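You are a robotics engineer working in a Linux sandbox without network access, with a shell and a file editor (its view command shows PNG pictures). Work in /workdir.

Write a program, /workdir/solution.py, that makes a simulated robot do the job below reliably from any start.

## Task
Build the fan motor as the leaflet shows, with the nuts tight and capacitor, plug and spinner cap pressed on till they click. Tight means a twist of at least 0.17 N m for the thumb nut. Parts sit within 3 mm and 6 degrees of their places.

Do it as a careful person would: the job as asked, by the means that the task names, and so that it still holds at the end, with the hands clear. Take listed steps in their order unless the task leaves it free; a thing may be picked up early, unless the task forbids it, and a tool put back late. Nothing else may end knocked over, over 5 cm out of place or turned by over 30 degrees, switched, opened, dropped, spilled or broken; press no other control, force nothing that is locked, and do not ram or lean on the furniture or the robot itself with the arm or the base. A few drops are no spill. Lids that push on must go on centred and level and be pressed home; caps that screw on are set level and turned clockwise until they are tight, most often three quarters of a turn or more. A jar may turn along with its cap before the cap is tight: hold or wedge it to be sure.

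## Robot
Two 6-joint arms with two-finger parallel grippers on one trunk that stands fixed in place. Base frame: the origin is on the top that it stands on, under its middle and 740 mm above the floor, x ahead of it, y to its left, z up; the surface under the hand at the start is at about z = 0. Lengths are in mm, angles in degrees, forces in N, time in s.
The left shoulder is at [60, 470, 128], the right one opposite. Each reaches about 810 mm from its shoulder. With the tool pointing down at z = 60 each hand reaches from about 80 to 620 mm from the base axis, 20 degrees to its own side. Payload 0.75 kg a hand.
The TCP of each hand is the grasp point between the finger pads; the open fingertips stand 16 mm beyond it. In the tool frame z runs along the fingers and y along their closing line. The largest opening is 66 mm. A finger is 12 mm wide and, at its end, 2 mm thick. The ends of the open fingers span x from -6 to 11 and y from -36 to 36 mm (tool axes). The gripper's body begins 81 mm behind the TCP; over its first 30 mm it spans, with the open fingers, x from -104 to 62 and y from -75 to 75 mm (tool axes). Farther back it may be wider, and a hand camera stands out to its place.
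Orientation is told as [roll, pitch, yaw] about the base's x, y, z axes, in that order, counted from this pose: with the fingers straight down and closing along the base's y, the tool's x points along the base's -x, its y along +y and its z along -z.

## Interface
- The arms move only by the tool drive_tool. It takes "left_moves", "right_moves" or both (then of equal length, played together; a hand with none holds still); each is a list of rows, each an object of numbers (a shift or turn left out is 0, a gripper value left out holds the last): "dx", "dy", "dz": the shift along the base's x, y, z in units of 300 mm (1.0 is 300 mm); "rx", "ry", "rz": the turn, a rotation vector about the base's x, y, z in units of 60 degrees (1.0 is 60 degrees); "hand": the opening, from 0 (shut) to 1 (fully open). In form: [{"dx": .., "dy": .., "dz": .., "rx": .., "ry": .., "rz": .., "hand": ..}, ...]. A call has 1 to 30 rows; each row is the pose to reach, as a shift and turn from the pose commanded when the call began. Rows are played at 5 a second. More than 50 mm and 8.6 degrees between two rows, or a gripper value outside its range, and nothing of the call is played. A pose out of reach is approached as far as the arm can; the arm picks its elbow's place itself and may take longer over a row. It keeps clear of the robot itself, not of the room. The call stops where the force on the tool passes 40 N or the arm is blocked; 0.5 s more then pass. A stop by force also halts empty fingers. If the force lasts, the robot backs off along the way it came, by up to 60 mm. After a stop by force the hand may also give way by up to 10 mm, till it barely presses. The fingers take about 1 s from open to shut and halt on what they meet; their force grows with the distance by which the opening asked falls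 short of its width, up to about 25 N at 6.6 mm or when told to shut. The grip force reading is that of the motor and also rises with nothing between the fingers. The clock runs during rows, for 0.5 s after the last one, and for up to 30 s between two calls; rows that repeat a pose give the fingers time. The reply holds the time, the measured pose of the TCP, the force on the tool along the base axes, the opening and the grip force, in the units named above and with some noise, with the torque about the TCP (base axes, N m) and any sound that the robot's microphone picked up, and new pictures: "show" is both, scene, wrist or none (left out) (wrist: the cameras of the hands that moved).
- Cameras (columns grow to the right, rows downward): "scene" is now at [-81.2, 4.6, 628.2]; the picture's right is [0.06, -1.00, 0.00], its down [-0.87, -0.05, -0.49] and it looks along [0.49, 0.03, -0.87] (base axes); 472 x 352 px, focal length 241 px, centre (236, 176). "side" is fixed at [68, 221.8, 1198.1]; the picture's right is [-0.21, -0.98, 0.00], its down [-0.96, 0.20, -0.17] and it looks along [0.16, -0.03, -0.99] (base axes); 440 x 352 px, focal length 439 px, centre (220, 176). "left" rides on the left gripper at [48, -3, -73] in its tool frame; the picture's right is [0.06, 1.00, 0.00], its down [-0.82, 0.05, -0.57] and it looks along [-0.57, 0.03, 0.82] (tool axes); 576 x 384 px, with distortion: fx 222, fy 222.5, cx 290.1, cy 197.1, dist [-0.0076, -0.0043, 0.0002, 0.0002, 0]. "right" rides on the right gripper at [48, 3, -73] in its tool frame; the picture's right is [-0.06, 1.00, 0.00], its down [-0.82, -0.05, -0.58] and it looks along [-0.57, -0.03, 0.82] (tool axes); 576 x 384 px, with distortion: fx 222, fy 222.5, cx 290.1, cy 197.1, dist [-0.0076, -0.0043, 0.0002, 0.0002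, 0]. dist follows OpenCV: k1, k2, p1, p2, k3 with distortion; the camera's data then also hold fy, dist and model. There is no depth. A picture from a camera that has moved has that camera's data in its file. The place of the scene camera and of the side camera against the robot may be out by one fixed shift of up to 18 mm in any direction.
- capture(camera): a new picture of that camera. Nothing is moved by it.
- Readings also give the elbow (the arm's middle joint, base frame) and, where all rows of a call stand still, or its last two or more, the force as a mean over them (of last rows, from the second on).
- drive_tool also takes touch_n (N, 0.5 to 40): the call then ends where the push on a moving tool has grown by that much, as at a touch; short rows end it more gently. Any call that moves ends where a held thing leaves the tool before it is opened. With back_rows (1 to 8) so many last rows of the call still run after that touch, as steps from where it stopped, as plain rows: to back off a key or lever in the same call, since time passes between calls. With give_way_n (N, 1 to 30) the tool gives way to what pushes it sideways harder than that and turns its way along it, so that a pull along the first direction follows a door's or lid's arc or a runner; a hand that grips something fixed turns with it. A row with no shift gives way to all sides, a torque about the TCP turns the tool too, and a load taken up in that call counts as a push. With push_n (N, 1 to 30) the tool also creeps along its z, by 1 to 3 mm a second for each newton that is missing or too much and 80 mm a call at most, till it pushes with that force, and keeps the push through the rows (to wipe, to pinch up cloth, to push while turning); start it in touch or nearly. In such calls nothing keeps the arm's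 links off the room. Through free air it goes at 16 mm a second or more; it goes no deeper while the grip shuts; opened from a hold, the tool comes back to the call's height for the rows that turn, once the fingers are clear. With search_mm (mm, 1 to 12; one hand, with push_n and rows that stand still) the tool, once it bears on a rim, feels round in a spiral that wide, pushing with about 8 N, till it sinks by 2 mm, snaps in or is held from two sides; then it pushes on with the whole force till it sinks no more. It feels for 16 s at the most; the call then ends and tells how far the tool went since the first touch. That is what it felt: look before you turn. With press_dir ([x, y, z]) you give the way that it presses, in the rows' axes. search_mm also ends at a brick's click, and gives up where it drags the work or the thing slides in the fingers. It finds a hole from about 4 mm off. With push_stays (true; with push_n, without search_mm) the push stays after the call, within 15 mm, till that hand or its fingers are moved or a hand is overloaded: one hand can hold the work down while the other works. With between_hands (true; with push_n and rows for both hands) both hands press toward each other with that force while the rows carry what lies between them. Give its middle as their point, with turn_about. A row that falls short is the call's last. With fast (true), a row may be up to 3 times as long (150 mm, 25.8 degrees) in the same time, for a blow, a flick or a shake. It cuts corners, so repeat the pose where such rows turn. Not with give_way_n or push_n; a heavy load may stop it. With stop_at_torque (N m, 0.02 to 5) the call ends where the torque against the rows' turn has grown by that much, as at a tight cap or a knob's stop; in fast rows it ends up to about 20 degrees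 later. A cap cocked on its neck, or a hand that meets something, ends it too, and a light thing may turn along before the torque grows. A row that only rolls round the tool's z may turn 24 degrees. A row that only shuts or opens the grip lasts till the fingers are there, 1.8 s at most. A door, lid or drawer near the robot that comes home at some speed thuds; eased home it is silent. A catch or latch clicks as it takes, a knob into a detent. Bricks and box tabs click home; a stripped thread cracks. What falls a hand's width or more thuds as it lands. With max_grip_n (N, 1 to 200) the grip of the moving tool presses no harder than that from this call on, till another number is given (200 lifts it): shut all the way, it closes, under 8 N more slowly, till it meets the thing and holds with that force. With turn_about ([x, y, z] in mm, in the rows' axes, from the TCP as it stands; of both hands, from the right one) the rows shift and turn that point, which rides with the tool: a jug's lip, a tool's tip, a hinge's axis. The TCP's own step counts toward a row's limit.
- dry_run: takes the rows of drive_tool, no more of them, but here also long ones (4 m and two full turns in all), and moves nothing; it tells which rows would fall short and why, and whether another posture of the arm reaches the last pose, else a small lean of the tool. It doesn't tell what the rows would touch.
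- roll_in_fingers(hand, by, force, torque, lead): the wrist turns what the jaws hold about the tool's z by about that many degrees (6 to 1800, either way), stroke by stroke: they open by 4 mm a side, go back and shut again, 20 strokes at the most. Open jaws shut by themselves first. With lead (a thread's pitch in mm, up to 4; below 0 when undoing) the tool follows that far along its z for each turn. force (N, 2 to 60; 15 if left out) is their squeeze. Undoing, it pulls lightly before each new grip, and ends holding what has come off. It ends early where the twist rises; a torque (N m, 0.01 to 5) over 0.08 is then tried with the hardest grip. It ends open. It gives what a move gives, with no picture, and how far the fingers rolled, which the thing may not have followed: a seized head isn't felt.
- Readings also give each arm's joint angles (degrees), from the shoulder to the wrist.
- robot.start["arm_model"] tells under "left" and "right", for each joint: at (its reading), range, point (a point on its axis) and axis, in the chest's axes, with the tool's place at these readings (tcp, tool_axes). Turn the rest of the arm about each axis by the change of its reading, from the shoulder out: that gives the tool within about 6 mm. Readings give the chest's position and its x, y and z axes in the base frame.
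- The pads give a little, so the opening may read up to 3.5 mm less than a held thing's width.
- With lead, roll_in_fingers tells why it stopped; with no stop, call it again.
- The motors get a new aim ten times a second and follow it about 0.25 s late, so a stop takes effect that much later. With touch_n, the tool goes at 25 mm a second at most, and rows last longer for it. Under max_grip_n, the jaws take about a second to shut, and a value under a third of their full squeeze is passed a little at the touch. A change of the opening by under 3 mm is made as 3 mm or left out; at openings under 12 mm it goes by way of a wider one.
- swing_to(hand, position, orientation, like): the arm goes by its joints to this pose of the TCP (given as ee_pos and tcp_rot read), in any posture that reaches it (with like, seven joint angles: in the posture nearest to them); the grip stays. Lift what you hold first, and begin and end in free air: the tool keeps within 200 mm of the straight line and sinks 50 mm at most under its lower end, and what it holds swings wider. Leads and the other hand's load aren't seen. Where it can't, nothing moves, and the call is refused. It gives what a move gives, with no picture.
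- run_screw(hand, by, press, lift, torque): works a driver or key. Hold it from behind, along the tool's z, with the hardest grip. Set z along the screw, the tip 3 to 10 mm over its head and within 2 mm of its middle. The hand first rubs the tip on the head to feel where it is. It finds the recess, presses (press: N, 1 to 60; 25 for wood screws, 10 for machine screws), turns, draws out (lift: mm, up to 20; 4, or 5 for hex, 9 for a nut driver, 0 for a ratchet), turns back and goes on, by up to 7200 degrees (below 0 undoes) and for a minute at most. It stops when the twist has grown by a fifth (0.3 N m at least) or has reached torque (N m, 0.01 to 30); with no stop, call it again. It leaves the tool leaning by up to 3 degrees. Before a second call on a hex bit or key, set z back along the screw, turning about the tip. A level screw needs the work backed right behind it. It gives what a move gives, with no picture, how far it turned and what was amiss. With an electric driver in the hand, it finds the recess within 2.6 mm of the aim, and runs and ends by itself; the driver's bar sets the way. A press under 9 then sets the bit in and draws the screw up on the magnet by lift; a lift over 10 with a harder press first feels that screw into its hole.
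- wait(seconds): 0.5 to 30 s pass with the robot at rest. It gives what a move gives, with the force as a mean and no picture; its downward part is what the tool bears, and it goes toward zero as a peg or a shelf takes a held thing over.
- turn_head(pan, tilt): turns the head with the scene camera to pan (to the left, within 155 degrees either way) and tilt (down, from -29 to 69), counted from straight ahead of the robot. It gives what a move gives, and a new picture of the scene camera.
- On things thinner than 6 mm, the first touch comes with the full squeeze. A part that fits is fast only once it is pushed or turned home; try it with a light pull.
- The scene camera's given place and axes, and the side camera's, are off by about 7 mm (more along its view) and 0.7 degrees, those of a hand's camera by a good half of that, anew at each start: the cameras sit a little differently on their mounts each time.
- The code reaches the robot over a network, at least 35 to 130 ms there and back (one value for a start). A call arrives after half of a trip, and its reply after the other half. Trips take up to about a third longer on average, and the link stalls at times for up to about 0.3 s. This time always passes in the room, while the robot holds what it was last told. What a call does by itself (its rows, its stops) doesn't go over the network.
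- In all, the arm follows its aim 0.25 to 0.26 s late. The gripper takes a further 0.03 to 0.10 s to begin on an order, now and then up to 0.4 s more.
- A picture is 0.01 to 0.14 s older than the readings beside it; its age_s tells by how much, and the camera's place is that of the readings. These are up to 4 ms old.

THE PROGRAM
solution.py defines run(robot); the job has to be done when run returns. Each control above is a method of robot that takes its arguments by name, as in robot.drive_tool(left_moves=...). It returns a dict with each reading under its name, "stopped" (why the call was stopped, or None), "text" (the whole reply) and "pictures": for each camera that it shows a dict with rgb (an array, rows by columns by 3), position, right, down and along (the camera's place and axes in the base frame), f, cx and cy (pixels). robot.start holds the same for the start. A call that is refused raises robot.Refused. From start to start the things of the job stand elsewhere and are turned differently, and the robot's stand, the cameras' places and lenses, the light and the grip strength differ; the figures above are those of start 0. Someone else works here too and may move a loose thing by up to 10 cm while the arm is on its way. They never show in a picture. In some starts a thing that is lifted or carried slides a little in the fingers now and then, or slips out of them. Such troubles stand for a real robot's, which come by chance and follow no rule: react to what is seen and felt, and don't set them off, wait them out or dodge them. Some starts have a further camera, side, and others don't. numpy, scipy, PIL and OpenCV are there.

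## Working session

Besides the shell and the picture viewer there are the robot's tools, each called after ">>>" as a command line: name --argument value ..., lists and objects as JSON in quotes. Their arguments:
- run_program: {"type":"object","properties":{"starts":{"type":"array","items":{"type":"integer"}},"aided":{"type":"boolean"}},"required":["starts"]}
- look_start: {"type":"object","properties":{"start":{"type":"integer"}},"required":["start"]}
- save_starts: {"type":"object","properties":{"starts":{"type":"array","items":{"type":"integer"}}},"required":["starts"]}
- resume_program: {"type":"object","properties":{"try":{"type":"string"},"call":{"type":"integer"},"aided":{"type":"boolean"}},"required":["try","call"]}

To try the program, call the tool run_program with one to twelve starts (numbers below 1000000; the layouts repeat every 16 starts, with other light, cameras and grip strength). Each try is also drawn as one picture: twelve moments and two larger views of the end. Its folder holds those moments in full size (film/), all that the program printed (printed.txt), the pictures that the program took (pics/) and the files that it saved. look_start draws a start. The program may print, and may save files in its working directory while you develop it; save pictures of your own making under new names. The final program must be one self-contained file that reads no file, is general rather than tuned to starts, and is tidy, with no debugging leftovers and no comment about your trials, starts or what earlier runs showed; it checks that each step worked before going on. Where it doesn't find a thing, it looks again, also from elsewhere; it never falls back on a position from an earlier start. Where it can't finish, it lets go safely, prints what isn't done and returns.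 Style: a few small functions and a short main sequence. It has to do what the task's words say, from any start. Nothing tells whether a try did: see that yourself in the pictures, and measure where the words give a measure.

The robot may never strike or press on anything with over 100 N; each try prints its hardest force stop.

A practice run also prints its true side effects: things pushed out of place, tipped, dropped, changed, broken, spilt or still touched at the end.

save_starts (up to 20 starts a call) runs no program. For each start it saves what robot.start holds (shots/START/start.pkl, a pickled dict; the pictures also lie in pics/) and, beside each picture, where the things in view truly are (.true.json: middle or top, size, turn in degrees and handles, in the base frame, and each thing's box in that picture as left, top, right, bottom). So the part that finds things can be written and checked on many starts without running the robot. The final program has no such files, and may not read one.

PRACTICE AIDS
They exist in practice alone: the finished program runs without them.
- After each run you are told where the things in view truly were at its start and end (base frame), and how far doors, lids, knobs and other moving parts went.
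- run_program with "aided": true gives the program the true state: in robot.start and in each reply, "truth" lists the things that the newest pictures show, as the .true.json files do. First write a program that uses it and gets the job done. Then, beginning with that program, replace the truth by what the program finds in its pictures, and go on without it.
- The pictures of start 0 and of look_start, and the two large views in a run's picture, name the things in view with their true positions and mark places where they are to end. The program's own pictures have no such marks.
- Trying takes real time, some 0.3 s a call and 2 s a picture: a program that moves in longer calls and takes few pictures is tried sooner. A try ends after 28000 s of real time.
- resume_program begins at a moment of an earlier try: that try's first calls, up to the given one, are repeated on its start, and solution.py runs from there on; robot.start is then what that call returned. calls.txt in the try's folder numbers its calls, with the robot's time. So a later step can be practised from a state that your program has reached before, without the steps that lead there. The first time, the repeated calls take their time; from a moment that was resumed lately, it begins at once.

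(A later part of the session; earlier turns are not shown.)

View /workdir/view/m.png

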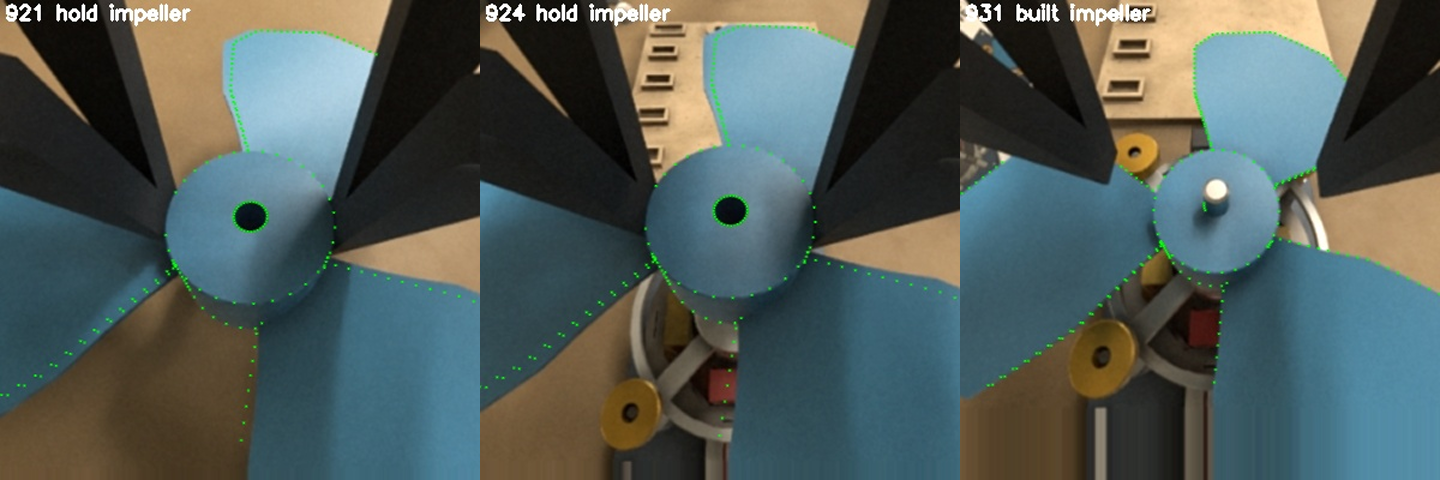

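```bash
cd /workdir; ls; ls src; wc -l src/*.py solution.py; cmp solution.py solution_025.py && echo same; cat src/j_handle.py
```

```text
dev.txt
exp
pics
runs
shots
solution.py
solution_025.py
src
src_old1
src_old10
src_old11
src_old12
src_old13
src_old14
src_old2
src_old3
src_old4
src_old5
src_old6
src_old7
src_old8
src_old9
start0
tools
view
a_geom.py
b_solid.py
c_models.py
d_arm.py
e_view.py
f_find.py
g_calibrate.py
h_plan.py
i_bench.py
j_handle.py
k_build.py
l_finish.py
   107 src/a_geom.py
   186 src/b_solid.py
   147 src/c_models.py
   195 src/d_arm.py
   245 src/e_view.py
   258 src/f_find.py
    84 src/g_calibrate.py
   168 src/h_plan.py
   189 src/i_bench.py
   241 src/j_handle.py
   158 src/k_build.py
   220 src/l_finish.py
  2156 solution.py
  4354 total
same


# ---------------------------------------------------------------- picking up and putting down

SPARE_OPENINGS = np.array([SPARE_OPENING, 15, 22])


def swung(degrees, slide=0):
    """In the tool's axes, a turn about the line between the finger pads, and a slide along the fingers."""
    return shift(*PADS + slide * Z) @ turn(Y, degrees) @ shift(*-PADS)


def pick_costs(arm, kind, at, relief):
    """What it costs to take a part with each of its grips, and the pose, among those that look alike, to take it at."""
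    grips = GRIPS[kind]
    table = costs(arm, (at @ kind.alike)[:, None] @ grips.holds, grips.widths + SPARE_OPENING, relief)
    strain = kind.mass * (max(np.linalg.norm((apply(at, kind.middle) - arm.shoulder)[:2]) - 560, 0) / 22) ** 2
    return table.min(axis=0) + grips.costs + strain, at @ kind.alike[table.argmin(axis=0)]


def best_put(bench, arm, kind, holds, widths, extras, relief, near):
    """The best way to set a part down for the left hand from one of these holds, each with its extra cost: the
    whole cost, the hold's number and the part's pose. If it is laid on its side, standing it up is part of the cost."""
    def best(places, onward):
        table = costs(arm, places[:, None] @ holds, widths + SPARE_OPENING, relief) + onward[:, None] + extras
        place, hold = np.unravel_index(table.argmin(), table.shape)
        return table.min(), hold, places[place]

    rests, upright = resting(kind)
    spots, onward = free_spots({arm, bench.left}, relief, np.linalg.norm(apply(rests[0], kind.hull)[:, :2], axis=1).max(), near)
    places, onward = (spots[:, None] @ YAWS).reshape(-1, 1, 4, 4) @ rests, onward.repeat(len(YAWS))[:, None]
    stood = best(places[:, upright].reshape(-1, 4, 4), onward.repeat(upright.sum()))
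    grips = Grips(*(column[GRIPS[kind].halfway] for column in GRIPS[kind]))
    if stood[0] < extras.min() + 5.5 or not len(grips.holds):
        return stood
    tables = np.array([costs(other, places[:, :, None] @ grips.holds, grips.widths + SPARE_OPENING, relief) for other in bench.arms])
    standing = (tables + onward[..., None])[:, :, upright].min(axis=(1, 2), keepdims=True) + grips.costs
    onward = onward + 4 + (tables + standing).min(axis=(0, 3))
    kept = np.isfinite(onward) & ~upright & (relief.settle(kind, places)[..., 2, 3] < places[..., 2, 3] + 0.5)
    return min(stood, best(places[kept], onward[kept]), key=lambda put: put[0]) if kept.any() else stood


def refit(bench, part, view):
    """Updates a loose part from a close view; a part that doesn't show there is lost. A box may have toppled."""
    def tracked(at):
        rested = ground.settle(part.kind, at, 2 * part.leans)
        prior = stiffness((3, 3, mm), (degrees, degrees, 6), lever=at[:3, :3] @ part.kind.middle)
        return track(part.kind, view, rested if abs((rested - at)[2, 3]) < 3.5 else at, prior, known)

    ground, known, (mm, degrees) = bench.ground(), bench.near(part.middle, but=[part]), (1, 3) if part.leans else (0.5, 0.5)
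    seen, *twins = [tracked(part.at @ twin) for twin in [np.eye(4), *part.kind.twins]]
    if part.kind in BOXES:
        twins += [other for other in recognise([part.kind], [view], part.middle * [1, 1, 0], ground, known)[:1]
                  if not other.leans and other.overlaps(seen) and abs(other.at[:3, 2] @ seen.at[:3, 2]) < 0.7]
    log('   refit', part.kind.name, 'q %.2f' % seen.quality, np.array([twin.quality for twin in twins]), difference(seen.at, part.at) * DEG)
    dump(view, [(part.kind, seen.at)], 'refit')
    twin = max(twins, key=lambda twin: twin.quality, default=seen)
    if twin.quality > max(seen.quality + 0.12, SURE):
        part.at = twin.at
        raise Mishap(f'the {part.kind.name} lies another way round')
    if seen.quality < max(twin.quality - 0.12, 0.2 if np.linalg.norm(seen.middle - part.middle) < 4 else 0.42):
        bench.loose.remove(part)
        raise Mishap(f'the {part.kind.name} is no longer where it was', part)
    part.at = seen.at


def check_hold(bench, arm, view):
    """Measures how the part lies in the fingers, where it may have swung or slid: a little or, failing that, far.
    The rotor, when it is seen along its shaft, shows too little of its depth and must be tried at many angles."""
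    load, endwise = arm.load, arm.load.kind is ROTOR and arm.gap < 15
    expected, slides = view.tool @ load.at, (0, -3.5, 3.5, -7, 7)
    prior = stiffness((1.5, 0.4, 0.1 if endwise else 1), (3, 5, 1.5), view.tool, apply(view.tool, PADS) - expected[:3, 3])
    foot = apply(expected, load.kind.hull)[:, 2].min()
    others = view.hand[:2] + [(kind, at) for kind, at in bench.near(expected[:3, 3]) if apply(at, kind.hull)[:, 2].max() > foot]
    stages = (((np.arange(-12, 13, 1.5), (0,)), ((0, -6, 6), (6, -6, -12, -20))) if endwise else
              (((0, -10, 10), slides), ((-22, 22, -36, 36), slides)))
    fits = []
    for odds, stage in zip((1, 0.85), stages):
        for degrees, slide in itertools.product(*stage):
            fitted = fit(load.kind, [view], view.tool @ swung(degrees, slide) @ load.at, prior, others, masked=False)
            fits.append((odds * fitted.share * np.sqrt(fitted.length) * (1 - min(0.2, degrees ** 2 / 700 + abs(slide) / 20)), fitted))
        best = max(fits, key=lambda pair: pair[0])[1]
        if best.share > (0.22 if load.kind is CAPACITOR else 0.3):
            break
    log('   hold', load.kind.name, 'gap %.1f len %.0f' % (arm.gap, best.length), np.array([best.share]), difference(inverse(view.tool) @ best.at, load.at) * DEG, off_truth(apply(best.at, load.kind.middle)))
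    dump(view, [(load.kind, best.at)], 'hold', others)
    if best.share > 0.2:
        load.at = inverse(view.tool) @ best.at


def pick(bench, arm, part, hold, width):
    """Takes a loose part, with the tool at a pose given in the part's axes, and lifts it."""
    opening = roomy(arm, part.at @ hold, width + SPARE_OPENINGS, bench.relief(but=[part]))
    for _ in range(3):
        before = part.middle
        refit(bench, part, bench.look(arm, part.at @ hold @ shift(z=-APPROACH), opening=opening))
        if np.linalg.norm(part.middle - before) < 4:
            break
    goal = part.at @ hold
    if not arm.feel(goal):
        arm.trim(goal, PADS, 0.9)
    log('   at grip', difference(inverse(goal) @ arm.tool, np.eye(4)) * DEG, 'push', arm.push)
    if np.linalg.norm((arm.tool - goal)[:3, 3]) < 4:
        arm.grip(0)
    log('   gripped gap %.1f (width %.1f) force %.1f' % (arm.gap, width, arm.reply[arm.side + '_finger_force']))
    if not 0.82 * width - 4 < arm.gap < width + 2:
        arm.shunned.append(goal)
        let_go(arm, opening)
        bench.loose.remove(part)
        raise Mishap(f'the fingers missed the {part.kind.name}', part)
    bench.loose.remove(part)
    at = inverse(arm.tool) @ part.at
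    arm.load, arm.held_gap, arm.fetched_from = Part(part.kind, shift(y=-apply(at @ hold, PADS)[1]) @ at), arm.gap, part.at
    arm.move(shift(z=35) @ arm.tool, speed=60, show='wrist')
    check_hold(bench, arm, seen_by(arm))


def let_go(arm, opening):
    """Opens the hand and draws it back; gives the view from there."""
    arm.load = None
    arm.grip(max(opening, arm.gap))
    arm.move(arm.tool @ shift(z=-APPROACH), speed=70, show='wrist')
    return seen_by(arm)


def put_down(bench, arm, far_from=()):
    """Sets the part in a hand down on a free spot that the left hand reaches, far from some other parts, or else
    where it came from. It may come down a little askew, and right itself."""
    load, width, askew = arm.load, arm.gap + 2, np.array([0, -3, 3, -6, 6])
    relief = Relief([(MAST, shift(*part.middle)) for part in far_from], bench.relief().heights)
    holds = np.array([inverse(load.at) @ swung(degrees) for degrees in askew])
    cost, best, place = best_put(bench, arm, load.kind, holds, width, np.abs(askew) * (0.3 + load.kind.mass), relief, arm.tool[:3, 3] * [1, 1, 0])
    place = place if np.isfinite(cost) else arm.fetched_from
    log('  put', load.kind.name, 'cost', cost, 'at', place[:3, 3], 'axis', place[:3, 2])
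    set_down(bench, arm, place, swung(askew[best]), roomy(arm, place @ holds[best], width + SPARE_OPENINGS, relief))


def set_down(bench, arm, place, swing, opening):
    load = arm.load
    check_hold(bench, arm, bench.look(arm, shift(z=18) @ place @ inverse(load.at) @ swing))
    goal = place @ inverse(load.at) @ swing
    arm.move(shift(z=5) @ goal, speed=50)
    for _ in range(2):
        arm.touch(shift(z=-8) @ goal, 6, 12)
        if (arm.tool - goal)[2, 3] < 3:
            break
    log('   down', difference(arm.tool @ load.at, place) * DEG, 'push', arm.push)
    part = Part(load.kind, shift(*(apply(arm.tool, load.middle) - apply(place, load.kind.middle))[:2]) @ place)
    bench.loose.append(part)
    refit(bench, part, let_go(arm, opening))


# A plan gives its cost, the arm, the part, the pose to take it at, the grip, and whether it can then go straight in.
Plan = collections.namedtuple('Plan', 'cost arm part at grip direct')


def moving_plans(bench, part, relief):
    """For each arm, the best way to take a part and set it down elsewhere."""
    grips = GRIPS[part.kind]
    for arm in bench.arms:
        picking, poses = pick_costs(arm, part.kind, part.at, relief)
        some = np.union1d(np.argsort(picking)[:40], np.flatnonzero(grips.halfway | (grips.leans > 125)))
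        some = some[np.isfinite(picking[some])]
        if len(some):
            cost, best, _ = best_put(bench, arm, part.kind, grips.holds[some], grips.widths[some], picking[some], relief, part.middle * [1, 1, 0])
            yield Plan(3 + cost, arm, part, poses[some[best]], some[best], False)


def best_plan(bench, parts, fitting):
    """The best way to get one of these parts nearer its place, given what it costs to fit it with each grip."""
    plans, reliefs = [], [bench.relief(but=[part]) for part in parts]
    for part, relief in zip(parts, reliefs):
        picking, poses = pick_costs(bench.left, part.kind, part.at, relief)
        best = np.argmin(picking + fitting)
        plans.append(Plan(picking[best] + fitting[best], bench.left, part, poses[best], best, True))
    for part, relief in zip(parts, reliefs):
        if min(plan.cost for plan in plans) > 4 + 2 * (len(plans) > len(parts)):
            plans += moving_plans(bench, part, relief)
    log(' plans', np.array([plan.cost for plan in plans]))
    return min(plans, key=lambda plan: plan.cost)


def carry_out(bench, plan, far_from=()):
    grips, plan.part.at = GRIPS[plan.part.kind], plan.at
    log(' plan', plan.part.kind.name, plan.part.middle, 'direct' if plan.direct else 'move', plan.arm.side, 'cost %.1f lean %.0f width %.0f tool tilt %.0f' % (plan.cost, grips.leans[plan.grip], grips.widths[plan.grip], angle_between((plan.at @ grips.holds[plan.grip])[:3, 2], -Z)))
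    pick(bench, plan.arm, plan.part, grips.holds[plan.grip], grips.widths[plan.grip])
    if not plan.direct:
        put_down(bench, plan.arm, far_from)


def awkwardness(bench, part, relief):
    """The least that it costs either hand to take a part."""
    return min(30, *[pick_costs(arm, part.kind, part.at, relief)[0].min() for arm in bench.arms])


def move_away(bench, part, far_from=()):
    """Sets a part down elsewhere, if that can be done; tells whether it could."""
    plans = [plan for plan in moving_plans(bench, part, bench.relief(but=[part])) if plan.cost < 25]
    if plans:
        carry_out(bench, min(plans, key=lambda plan: plan.cost), far_from)
    return bool(plans)


def make_room(bench, part):
    """Moves away a neighbour that is in the hands' way to a part; tells whether there was one."""
    def without(*others):
        return awkwardness(bench, part, bench.relief(but=[part, *others]))

    gaps = {other: np.linalg.norm((other.middle - part.middle)[:2]) - other.kind.radius for other in bench.loose}
    neighbours = sorted((other for other in gaps if other is not part and gaps[other] < 120), key=gaps.get)
    if without(*neighbours) > without() - 6:
        return False
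    return any(move_away(bench, other, [part]) for other in sorted(neighbours, key=without)[:2])


def fetch(bench, kind, place, lean):
    """Gets a part into the left hand, held so that it can go to its place with the hand leaning no more than so
    many degrees. A part that is out of reach or lies on its side is first set down nearer or upright."""
    grips = GRIPS[kind]
    fitting = costs(bench.left, (place @ kind.alike)[:, None] @ grips.holds, grips.widths + 7, bench.relief()).min(axis=0)
    fitting = np.where(grips.leans <= lean, fitting + grips.leans / 12, np.inf)
    log(' fitting', fitting.min(), grips.leans[fitting.argmin()], grips.widths[fitting.argmin()], grips.costs[fitting.argmin()])
    if not np.isfinite(fitting.min()):
        raise Unfinished(f'the hand has no room to fit the {kind.name}')
    for _ in range(5):
        if not any(part.kind is kind for part in bench.loose):
            bench.take_inventory()
        parts = [part for part in bench.loose if part.kind is kind]
        if not parts:
            raise Unfinished(f'no {kind.name} was found')
        parts = [part for part in parts if part.overlaps(Part(kind, place))] or parts
        plan = best_plan(bench, parts, fitting - fitting.min())
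        if plan.cost > 12 and make_room(bench, plan.part):
            continue
        if not np.isfinite(plan.cost):
            bench.loose.remove(plan.part)
            raise Mishap(f'the hand has no room to take the {kind.name}', plan.part)
        carry_out(bench, plan)
        if plan.direct:
            return
    raise Mishap(f'the {kind.name} could not be brought within reach')
```

```bash
cd /workdir; cat src/k_build.py src/l_finish.py; cat tools/rv.py
```

```text
# ---------------------------------------------------------------- bringing a part to its place

# A step gives the part, its place on the base, the built-in part that guides it, how far above its place it meets
# rims, below what height it counts as in, and how far the hand may lean.
Step = collections.namedtuple('Step', 'kind place guide rims slack lean', defaults=(3, 15))
STEPS = [
    Step(BEARING, shift(z=24.1), None, [4], 5.5, 0),
    Step(YOKE, shift(z=40.1), None, [67.9]),
    *[Step(kind, turn(Z, angle) @ shift(32.6, 0, 28.6), YOKE, [37.5, 26.1], lean=8)
      for kind, angle in ((RED_POLE, 90), (RED_POLE, 270), (YELLOW_POLE, 0), (YELLOW_POLE, 180))],
    Step(ROTOR, shift(z=24.1), BEARING, [42, 28.8, 9], 4.5),
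    Step(SPACER, shift(z=70.1), ROTOR, [96, 46.6]),
    Step(BEARING, shift(z=84.1), ROTOR, [82, 32.6]),
    Step(SHIELD, shift(z=66.1), None, [41.9], 2),
    *[Step(NUT, quarter @ shift(STUD, STUD, 97.2), None, [10.8], 7.5, 8) for quarter in QUARTERS],
    Step(PLUG, shift(0, 85, 24.1), None, [9], 3.5, 8),
    Step(CAPACITOR, shift(0, -85, 24.1), None, [8.5], 3.5, 8),
    Step(COLLAR, shift(z=116.7), None, [49.4]),
    Step(IMPELLER, shift(z=126.7), None, [39.4]),
    Step(CAP, shift(z=154.2), None, [11.9], 7, 8),
]
CLICKING = PLUG, CAPACITOR, CAP
# Where to try a part, along the tool's x and y from where its place is seen. The camera is least sure along x.
PECKS = ((0, 0), (-1.1, 0), (1.1, 0), (-0.5, 0.8), (-0.5, -0.8), (-2, 0), (0, 0), (2, 0), (0.5, 1.2), (0.5, -1.2))


def drift(bench, view):
    """The small move that takes the motor from where it is kept to where this view shows it."""
    base = bench.fixed[BASE]
    others = [(kind, at) for kind, at in view.hand + bench.near(base[:3, 3]) if kind is not BASE]
    fitted = fit(BASE, [view], base, stiffness(0.7, 0.18, lever=view.at[:3, 3] - base[:3, 3]), others)
    log('   base share %.2f len %.0f' % (fitted.share, fitted.length), difference(fitted.at, base) * DEG)
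    dump(view, [(BASE, fitted.at)], 'base', others)
    return fitted.at @ inverse(base)


def beside(bench, part, view, moved):
    """What may hide a built-in part in a view that shows the motor moved by so much."""
    return view.hand + [(kind, moved @ at) for kind, at in bench.near(part.middle, but=[part])]


def place_of(bench, step):
    """Where a step's part belongs, going by how its guide sits."""
    guide = next((part for part in bench.built if part.kind is step.guide), None)
    if not guide:
        return bench.fixed[BASE] @ step.place
    nominal = bench.fixed[BASE] @ next(other.place for other in STEPS if other.kind is step.guide)
    leaning = onto(Z, guide.at[:3, 2]) if step.guide is ROTOR else np.eye(4)
    foot = np.r_[guide.at[:2, 3], nominal[2, 3]]
    return shift(*foot) @ leaning @ shift(*-nominal[:3, 3]) @ bench.fixed[BASE] @ step.place


def over(arm, place, height):
    """The tool's pose that has the part in the hand so far above a place."""
    return place @ shift(z=height) @ inverse(arm.load.at)


def height_over(arm, place):
    return (inverse(place) @ arm.tool @ arm.load.at)[2, 3]


def sight(bench, step, view):
    """Measures the hold, the motor and the guide in one view, and gives the step's place as that view has it."""
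    check_hold(bench, bench.left, view)
    moved = drift(bench, view)
    for guide in [part for part in bench.built if part.kind is step.guide is not BEARING]:
        seen = fit(guide.kind, [view], moved @ guide.at, stiffness(0.3, 0.4), beside(bench, guide, view, moved))
        log('   guide', guide.kind.name, 'share %.2f len %.0f' % (seen.share, seen.length), difference(seen.at, moved @ guide.at) * DEG, 'lean %.1f' % angle_between(seen.at[:3, 2], moved[:3, 2]), off_truth(apply(seen.at, guide.kind.middle)))
        dump(view, [(guide.kind, seen.at)], 'guide', beside(bench, guide, view, moved))
        guide.at = inverse(moved) @ seen.at
    return moved @ place_of(bench, step)


def aim(bench, step):
    """Brings the part in the left hand over its place, turned as suits the arm best, and gives that place."""
    arm, place, height = bench.left, place_of(bench, step), max(step.rims[0], 78 * (step.kind is SHIELD)) + 12
    tools = place @ step.kind.alike @ inverse(arm.load.at)
    spare = arm.solve(shift(z=height + 3) @ tools)[1]
    awkward = costs(arm, tools, arm.gap + 8, bench.relief()).clip(0, 50) + (10 - spare).clip(0) / 5 + 20 * tools[:, 2, 2]
    arm.load.at = arm.load.at @ inverse(step.kind.alike[awkward.argmin()])
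    for _ in range(3):
        goal = over(arm, place, height)
        place = sight(bench, step, bench.look(arm, goal))
        if np.linalg.norm((over(arm, place, height) - goal)[:3, 3]) < 2:
            break
    return place


def dip(arm, place, rim):
    """Lowers the part in the hand a little past a rim by the shoulder alone, whose moves scatter least and press
    lightly. Tells whether the part got past."""
    ready = arm.chain(arm.dipped(arm.solve(over(arm, place, rim))[0], -3))[0]
    if not arm.feel(ready):
        arm.trim(ready, arm.load.at[:3, 3], 0.45)
        log('  over rim', rim, off_place(arm, place))
        arm.drive([arm.dipped(arm.joints, height_over(arm, place) - rim + 7)], 10, True)
    log('  dipped', rim, off_place(arm, place))
    return height_over(arm, place) < rim - 2


def wedge(arm, place, rim, depth, relief):
    """Gets a box past the rim of a socket that is barely wider. Tilted, it dips in with one corner and slides into
    the socket's corner, where it stays while it comes upright. Tells whether that corner stopped it."""
    def tilted(rise, aside, height, share=1):
        corner, (x, y) = shift(*half * np.sign(rise)), share * rise / (2 * half)
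        return over(arm, place @ shift(*aside * np.sign(rise), height) @ nudged(corner, [0, 0, 0, -y, x, 0]) @ inverse(corner), 0)

    half, rises = arm.load.kind.corners[:, :2].max(axis=0), np.concatenate([rectangle(-2.6, 2.6, -y, y) for y in (1.3, 1.9, 2.6)])
    rise = rises[np.argmin(costs(arm, np.array([tilted(rise, 0, rim) for rise in rises]), arm.gap, relief) - 2 * np.abs(rises[:, 1]))]
    ready = arm.chain(arm.dipped(arm.solve(tilted(rise, -2, rim))[0], -3))[0]
    if arm.feel(ready):
        return False
    arm.trim(ready, arm.load.at[:3, 3], 0.7)
    log('  over rim', rise, (inverse(place)[:3, :3] @ (apply(arm.tool, arm.load.at[:3, 3]) - apply(ready, arm.load.at[:3, 3]))))
    slid = np.array([tilted(rise, 3.4, rim - depth, share) for share in np.linspace(1, 0, 6)])
    arm.drive([arm.dipped(arm.joints, depth + 2.5), *arm.solve(slid)[0]], 10, True)
    log('  wedged', rim, off_place(arm, place))
    return np.max((inverse(place) @ arm.tool @ arm.load.at)[:2, 3] * np.sign(rise)) < 2.3


def press(arm, goal, forces):
    """Pushes toward a tool pose, harder each time, till something has clicked."""
    for force in forces:
        arm.touch(goal, force, 8)
        log('  pressed', force, 'short by %.1f' % (arm.tool - goal)[2, 3], 'push', arm.push, arm.reply.get('heard'))
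        if arm.clicked:
            return


def sink(arm, place, slack):
    """Lowers the part in the hand along its guide, till it is in or stops twice in one place."""
    last = np.inf
    while slack < height_over(arm, place) < last - 1.5:
        aside, last = (inverse(place) @ arm.tool @ arm.load.at)[:2, 3], height_over(arm, place)
        arm.touch(over(arm, place @ shift(*aside * 0.6), -6), 8, 15)
        log('  sunk', off_place(arm, place))


def lower(bench, step):
    """Lowers the part in the left hand to its place, as far as it goes once it is past the rims. Where it bears on
    a rim, it is lifted and tried again a little aside."""
    arm, place, rims, boxy = bench.left, aim(bench, step), step.rims, step.kind in BOXES
    for number, peck in enumerate(PECKS):
        aside, depth = shift(*arm.tool[:2, :2] @ peck) @ place, 5.5 + min(number, 3)
        if all(wedge(arm, aside, rim, depth, bench.relief()) if boxy else dip(arm, aside, rim) for rim in rims):
            sink(arm, aside, step.slack)
            press(arm, over(arm, aside, -12), (14, 19) * (step.kind in CLICKING))
        height = height_over(arm, place)
        rims = [rim for rim in step.rims if rim < height + 5]
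        log(' PECK', step.kind.name, peck, 'height %.1f' % height, 'IN' if height < step.slack or not rims or (boxy and arm.clicked) else 'blocked %.1f' % (height - rims[0]))
        if height < step.slack or not rims or (boxy and arm.clicked):
            return
        arm.move(shift(z=max(rims[0] - height, 0) + 7) @ arm.tool, speed=30, show='wrist')
        place = sight(bench, step, seen_by(arm))
    arm.move(shift(z=step.rims[0] + 15 - height_over(arm, place)) @ arm.tool, speed=40)
    raise Mishap(f'the {step.kind.name} would not go in')


# ---------------------------------------------------------------- making a part sit

def fingertips_at(tool, spot, middle=PADS[0]):
    """A tool pose, shifted so that its fingertips come to a spot."""
    return shift(*spot - apply(tool, np.array([middle, 0, TIP]))) @ tool


def tamp(arm, part, place, hold, width):
    """Pushes a part down with the fingertips, above where they held it. Gives its height over its place as felt."""
    top = np.r_[apply(hold, PADS)[:2], part.kind.corners[:, 2].max()]
    above = fingertips_at(arm.tool, apply(part.at, top + 5 * Z))
    home = shift(z=apply(place, top)[2] - apply(part.at, top + 5 * Z)[2]) @ above
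    arm.grip(2 if part.kind in (ROTOR, CAP) else max(width - 7, 12.5 * (part.kind is SPACER)))
    if not arm.feel(above):
        arm.trim(above, PADS, 0.6)
    press(arm, shift(z=-10) @ home, (22, 30) if part.kind in CLICKING else (6, 6))
    log('  TAMPED %.1f' % (arm.tool - home)[2, 3])
    return (arm.tool - home)[2, 3]


def square_up(bench, place):
    """Closes the fingers on a bearing that lies on the rim of its seat, across their last grip, to centre it."""
    arm = bench.left
    tools = np.array([fingertips_at(place @ quarter @ FINGERS_DOWN, apply(place, 6 * Z)) for quarter in QUARTERS])
    goal = tools[np.argmin(costs(arm, tools, 40, bench.relief()).clip(0, 50) + 60 * np.abs(tools[:, :, 1] @ arm.tool[:, 1]).round())]
    goal = drift(bench, bench.look(arm, goal @ shift(z=-APPROACH), opening=40)) @ goal
    if not arm.feel(goal):
        arm.trim(goal, PADS, 0.35)
        arm.grip(27)
    log('  SQUARED', difference(inverse(goal) @ arm.tool, np.eye(4)) * DEG, 'gap %.1f' % arm.gap)


def round_nut(arm, place, height):
    """The tool's pose, turned as it is, with the fingertips beside a nut and so far above its foot."""
    return fingertips_at(onto(arm.tool[:3, 2], -place[:3, 2]) @ arm.tool, apply(place, height * Z), 0.5)


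def take_nut(arm, place, angle, height, opening):
    """Takes a new hold on a nut, with the wrist at an angle. The hand rolls high, where it clears the rotor's shaft."""
    arm.grip(33)
    arm.trim(round_nut(arm, place, 10), PADS, 2.5)
    arm.roll(angle)
    arm.trim(round_nut(arm, place, height), PADS, 0.8)
    arm.grip(opening)
    log('   gripped', (arm.tool - round_nut(arm, place, height))[:3, 3], 'gap %.1f force %.1f' % (arm.gap, arm.reply['left_finger_force']), arm.reply['left_wrist_torque'], arm.reply['left_ft_force'])


def tighten(arm, place):
    """Twists a nut with a deep, hard grip across the way to the shaft; tells whether it came tight."""
    x, y = (inverse(place) @ arm.tool)[:2, 0]
    take_nut(arm, place, (arm.joints[5] - np.degrees(np.arctan2(y, x)) + 160) % 180 - 90, 6, 0)
    tight = arm.roll(arm.joints[5] - 45, 10, stop_at_torque=0.19) and 'torque' in arm.reply['stopped']
    log('  ROLLED slow', apply(inverse(place) @ arm.tool, [0.5, 0, TIP]), 'roll %.1f gap %.1f' % (arm.joints[5], arm.gap), arm.reply['left_wrist_torque'], arm.reply['left_ft_force'], arm.reply.get('heard'), off_truth(apply(place, NUT.middle)))
    if tight:
        arm.roll(arm.joints[5] - 16, 10, stop_at_torque=0.27)
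        log('  ROLLED more', apply(inverse(place) @ arm.tool, [0.5, 0, TIP]), 'roll %.1f gap %.1f' % (arm.joints[5], arm.gap), arm.reply['left_wrist_torque'], arm.reply['left_ft_force'], arm.reply.get('heard'), off_truth(apply(place, NUT.middle)))
    return tight


def screw_on(arm, place):
    """Runs a nut down its stud in long strokes of the wrist with a light grip; tells whether it came tight."""
    arm.grip(33)
    arm.roll(160)
    if arm.feel(round_nut(arm, place, 10)):
        return False
    for _ in range(10):
        take_nut(arm, place, 160, 10, 18.7)
        if arm.gap < 19.6:
            break
        down = arm.roll(-160, stop_at_torque=0.08)
        log('  ROLLED fast', apply(inverse(place) @ arm.tool, [0.5, 0, TIP]), 'roll %.1f gap %.1f' % (arm.joints[5], arm.gap), arm.reply['left_wrist_torque'], arm.reply['left_ft_force'], arm.reply.get('heard'), off_truth(apply(place, NUT.middle)))
        if down and (tighten(arm, place) or tighten(arm, place)):
            return True
    return False


def misfit(part, place):
    """How far a part is from its place: mm to the side, mm in height, and degrees of tilt. It can hardly be too low."""
    x, y, z = (inverse(place) @ part.at)[:3, 3]
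    return np.array([np.hypot(x, y), max(z, -z / 2), angle_between(part.at[:3, 2], place[:3, 2])])


def sits(part, place):
    return part.quality > 0.4 and all(misfit(part, place) < (2, 2.5, 4.5))


def inspect(bench, step, view, height):
    """A step's part as a view shows it, at its place or hung up above it, and how that view has the motor moved.
    A part that is threaded on the shaft or a stud can only be off in height."""
    moved, place, threaded = drift(bench, view), place_of(bench, step), step.place[2, 3] > 70
    others, place = beside(bench, Part(step.kind, place), view, moved), moved @ place
    seated = stiffness((0.4, 0.4, 3), (0.7, 0.7, 5)) if threaded or step.kind is ROTOR else stiffness((2, 2, 0.3), 4)
    parts = [track(step.kind, view, place, seated, others, 1.5, 4)]
    if not sits(parts[0], place) or height > 3:
        for z in (height, *step.rims):
            parts.append(track(step.kind, view, place @ shift(z=z), seated if threaded else stiffness((2, 2, 1.5), 5), others))
    part = max(parts, key=lambda part: part.quality + 0.05 * (part is parts[0]))
    log(' SEEN', step.kind.name, 'released at %.1f' % height, np.array([p.quality for p in parts]), difference(inverse(place) @ part.at, np.eye(4)) * DEG, 'sits' if sits(part, place) else 'OFF', off_truth(part.middle))
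    dump(view, [(step.kind, part.at)], 'built', others)
    return part, moved


def finish(bench, step, hold, width):
    """Lets go of a part that is at its place, and works on it till it is seen to sit there and is fast if it has
    to be, or is heard or felt to, where that is surer. A part that won't is left as a loose one."""
    arm, kind, place = bench.left, step.kind, place_of(bench, step)
    opening = roomy(arm, place @ hold, width + np.array([5, 9, 14]), bench.relief())
    height = (inverse(place) @ arm.tool @ inverse(hold))[2, 3]
    felt, fast = False, kind not in (NUT, *CLICKING)
    for tries in range(4, -1, -1):
        part, moved = inspect(bench, step, let_go(arm, opening), height)
        kept = Part(kind, inverse(moved) @ part.at, part.quality)
        if felt or (arm.clicked and kind in CLICKING) or (fast and sits(kept, place)):
            bench.built.append(kept if sits(kept, place) else Part(kind, place))
            return
        if not tries or part.quality < 0.4 or (height < -5 and kind is not ROTOR) or any(misfit(kept, place) > (5, 100, 14)):
            break
        with contextlib.suppress(Mishap):
            if kind is NUT:
                fast, height = screw_on(arm, moved @ place), 0
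            elif step is STEPS[0]:
                square_up(bench, place)
            else:
                height = tamp(arm, part, moved @ place, hold, width)
                felt, fast = kind is ROTOR and abs(height) < 3, kind not in CLICKING or (height < 2 and tries < 3)
    if kept.quality > LIKELY:
        bench.loose.append(kept)
    raise Mishap(f'the {kind.name} does not sit fast in its place', None if kept in bench.loose else Part(kind, place))


def resume(bench, step, part):
    """Goes on with a part that is found at its place already, with the fingers round it as if they had put it there."""
    arm, grips, place = bench.left, GRIPS[step.kind], place_of(bench, step)
    holds = step.kind.alike[:, None] @ grips.holds
    table = costs(arm, place @ holds, grips.widths + 7, bench.relief(but=[part])) + np.where(grips.leans <= step.lean, grips.leans, 99)
    best = np.unravel_index(table.argmin(), table.shape)
    goal = shift(*part.at[:3, 3] - place[:3, 3]) @ place @ holds[best]
    bench.go(arm, goal @ shift(z=-APPROACH), opening=grips.widths[best[1]] + 7)
    arm.feel(goal)
    bench.loose.remove(part)
    finish(bench, step, holds[best], grips.widths[best[1]])


def build(bench, step):
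    arm, place = bench.left, place_of(bench, step)
    arm.clicked = False
    for part in bench.loose:
        part.at = max(part.at @ part.kind.alike, key=lambda at: at[2, 2].round())
        if part.kind is step.kind and all(misfit(part, place) < (2, step.slack, 4.5)):
            return resume(bench, step, part)
    fetch(bench, step.kind, place, step.lean)
    part, width, arm.clicked = arm.load, arm.gap + 2, False
    try:
        lower(bench, step)
    except Mishap as mishap:
        log('  mishap', mishap)
        if arm.load or not mishap.lost.overlaps(Part(part.kind, place)):
            raise
    finish(bench, step, inverse(part.at), width)


# ---------------------------------------------------------------- the job

def prepare(bench, number):
    """Before a step, moves away the parts that the motor would be in the way of by the time they are needed."""
    base = bench.fixed[BASE]
    for part in [part for part in bench.loose if np.linalg.norm((part.middle - base[:3, 3])[:2]) < 170 and part.kind.radius < 40]:
        needed = max(n for n, step in enumerate(STEPS) if step.kind is part.kind)
        now = bench.relief(but=[part])
        later = Relief([(step.kind, base @ step.place) for step in STEPS[number:needed]], now.heights)
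        if awkwardness(bench, part, later) > awkwardness(bench, part, now) + 3.5:
            move_away(bench, part)


def empty_hands(bench):
    for arm in bench.arms:
        if arm.load:
            put_down(bench, arm)


def persist(bench, job, *arguments, tries=9):
    """Does a job. After a mishap it empties the hands, looks for what went missing and begins again."""
    mishap = None
    for _ in range(tries):
        try:
            if mishap and mishap.lost:
                bench.search(mishap.lost)
            empty_hands(bench)
            return job(bench, *arguments)
        except Mishap as latest:
            log('MISHAP', latest, latest.lost and latest.lost.middle)
            mishap = latest
    raise Unfinished(str(mishap))


def clear_away(bench):
    bench.go(bench.working, PARKED[bench.working.side])


def assemble(bench):
    persist(bench, Bench.take_inventory)
    for number, step in enumerate(STEPS):
        log('STEP', number, step.kind.name, 'cpu %.0f' % _time.process_time(), checkpoint(bench, f's{number}') or '')
        if number == 0 or step.kind is IMPELLER:
            with contextlib.suppress(Unfinished):
                persist(bench, prepare, number, tries=3)
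        persist(bench, build, step)


def run(robot):
    bench = Bench(robot, [step.kind for step in STEPS])
    try:
        assemble(bench)
        print('The motor is built.')
    except Unfinished as reason:
        print(f'Stopped, as {reason}. Not fitted:', ', '.join(step.kind.name for step in STEPS[len(bench.built):]))
    with contextlib.suppress(Unfinished):
        persist(bench, clear_away)
# replay of a full run: views at given calls with the calibration of a checkpoint
from logs import *
import zlib,re
class Run:
    def __init__(s,run):
        s.run=run; s.L=loadlog(run); s.lines=open(f'/workdir/runs/{run}/dev.txt').read().split('\n')
        s.cps=sorted((int(f.split('/')[-1].split('_')[1]),f) for f in glob.glob(f'/workdir/runs/{run}/cp_*') if os.path.getsize(f))
    def bench(s,n):
        f=[f for m,f in s.cps if m<=n][-1]; return restored(Stub(s.L),[st.kind for st in STEPS],f)[0]
    def view(s,n,bench=None,side=None):
        b=bench or s.bench(n); o=s.L[n][2]; side=side or list(o['pictures'])[0]; a=b.left if side=='left' else b.right
        m=n
        while side+'_ee_pos' not in s.L[m][2]: m-=1
        a.note(s.L[m][2]); v=View(a,withrgb(o['pictures'][side])); v.n=n; v.bench=b; return v
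    def truth(s,n,name):
        T=s.L[n][2].get('truth') or []; T=T.get('things',[]) if isinstance(T,dict) else T
        return [t for t in T if name in t.get('name',t.get('what',''))]
    def grep(s,pat): return [(int(l[1:].split()[0]),l) for l in s.lines if l.startswith('[') and re.search(pat,l)]
RUNS15=[f'015_start{s}' for s in (32,33,34,36,37,38,39,40,41,42,43,44)]
RUNS18=[f'018_start{s}' for s in (45,46,47,48,49,50,52,53,55,57,58,59)]
```

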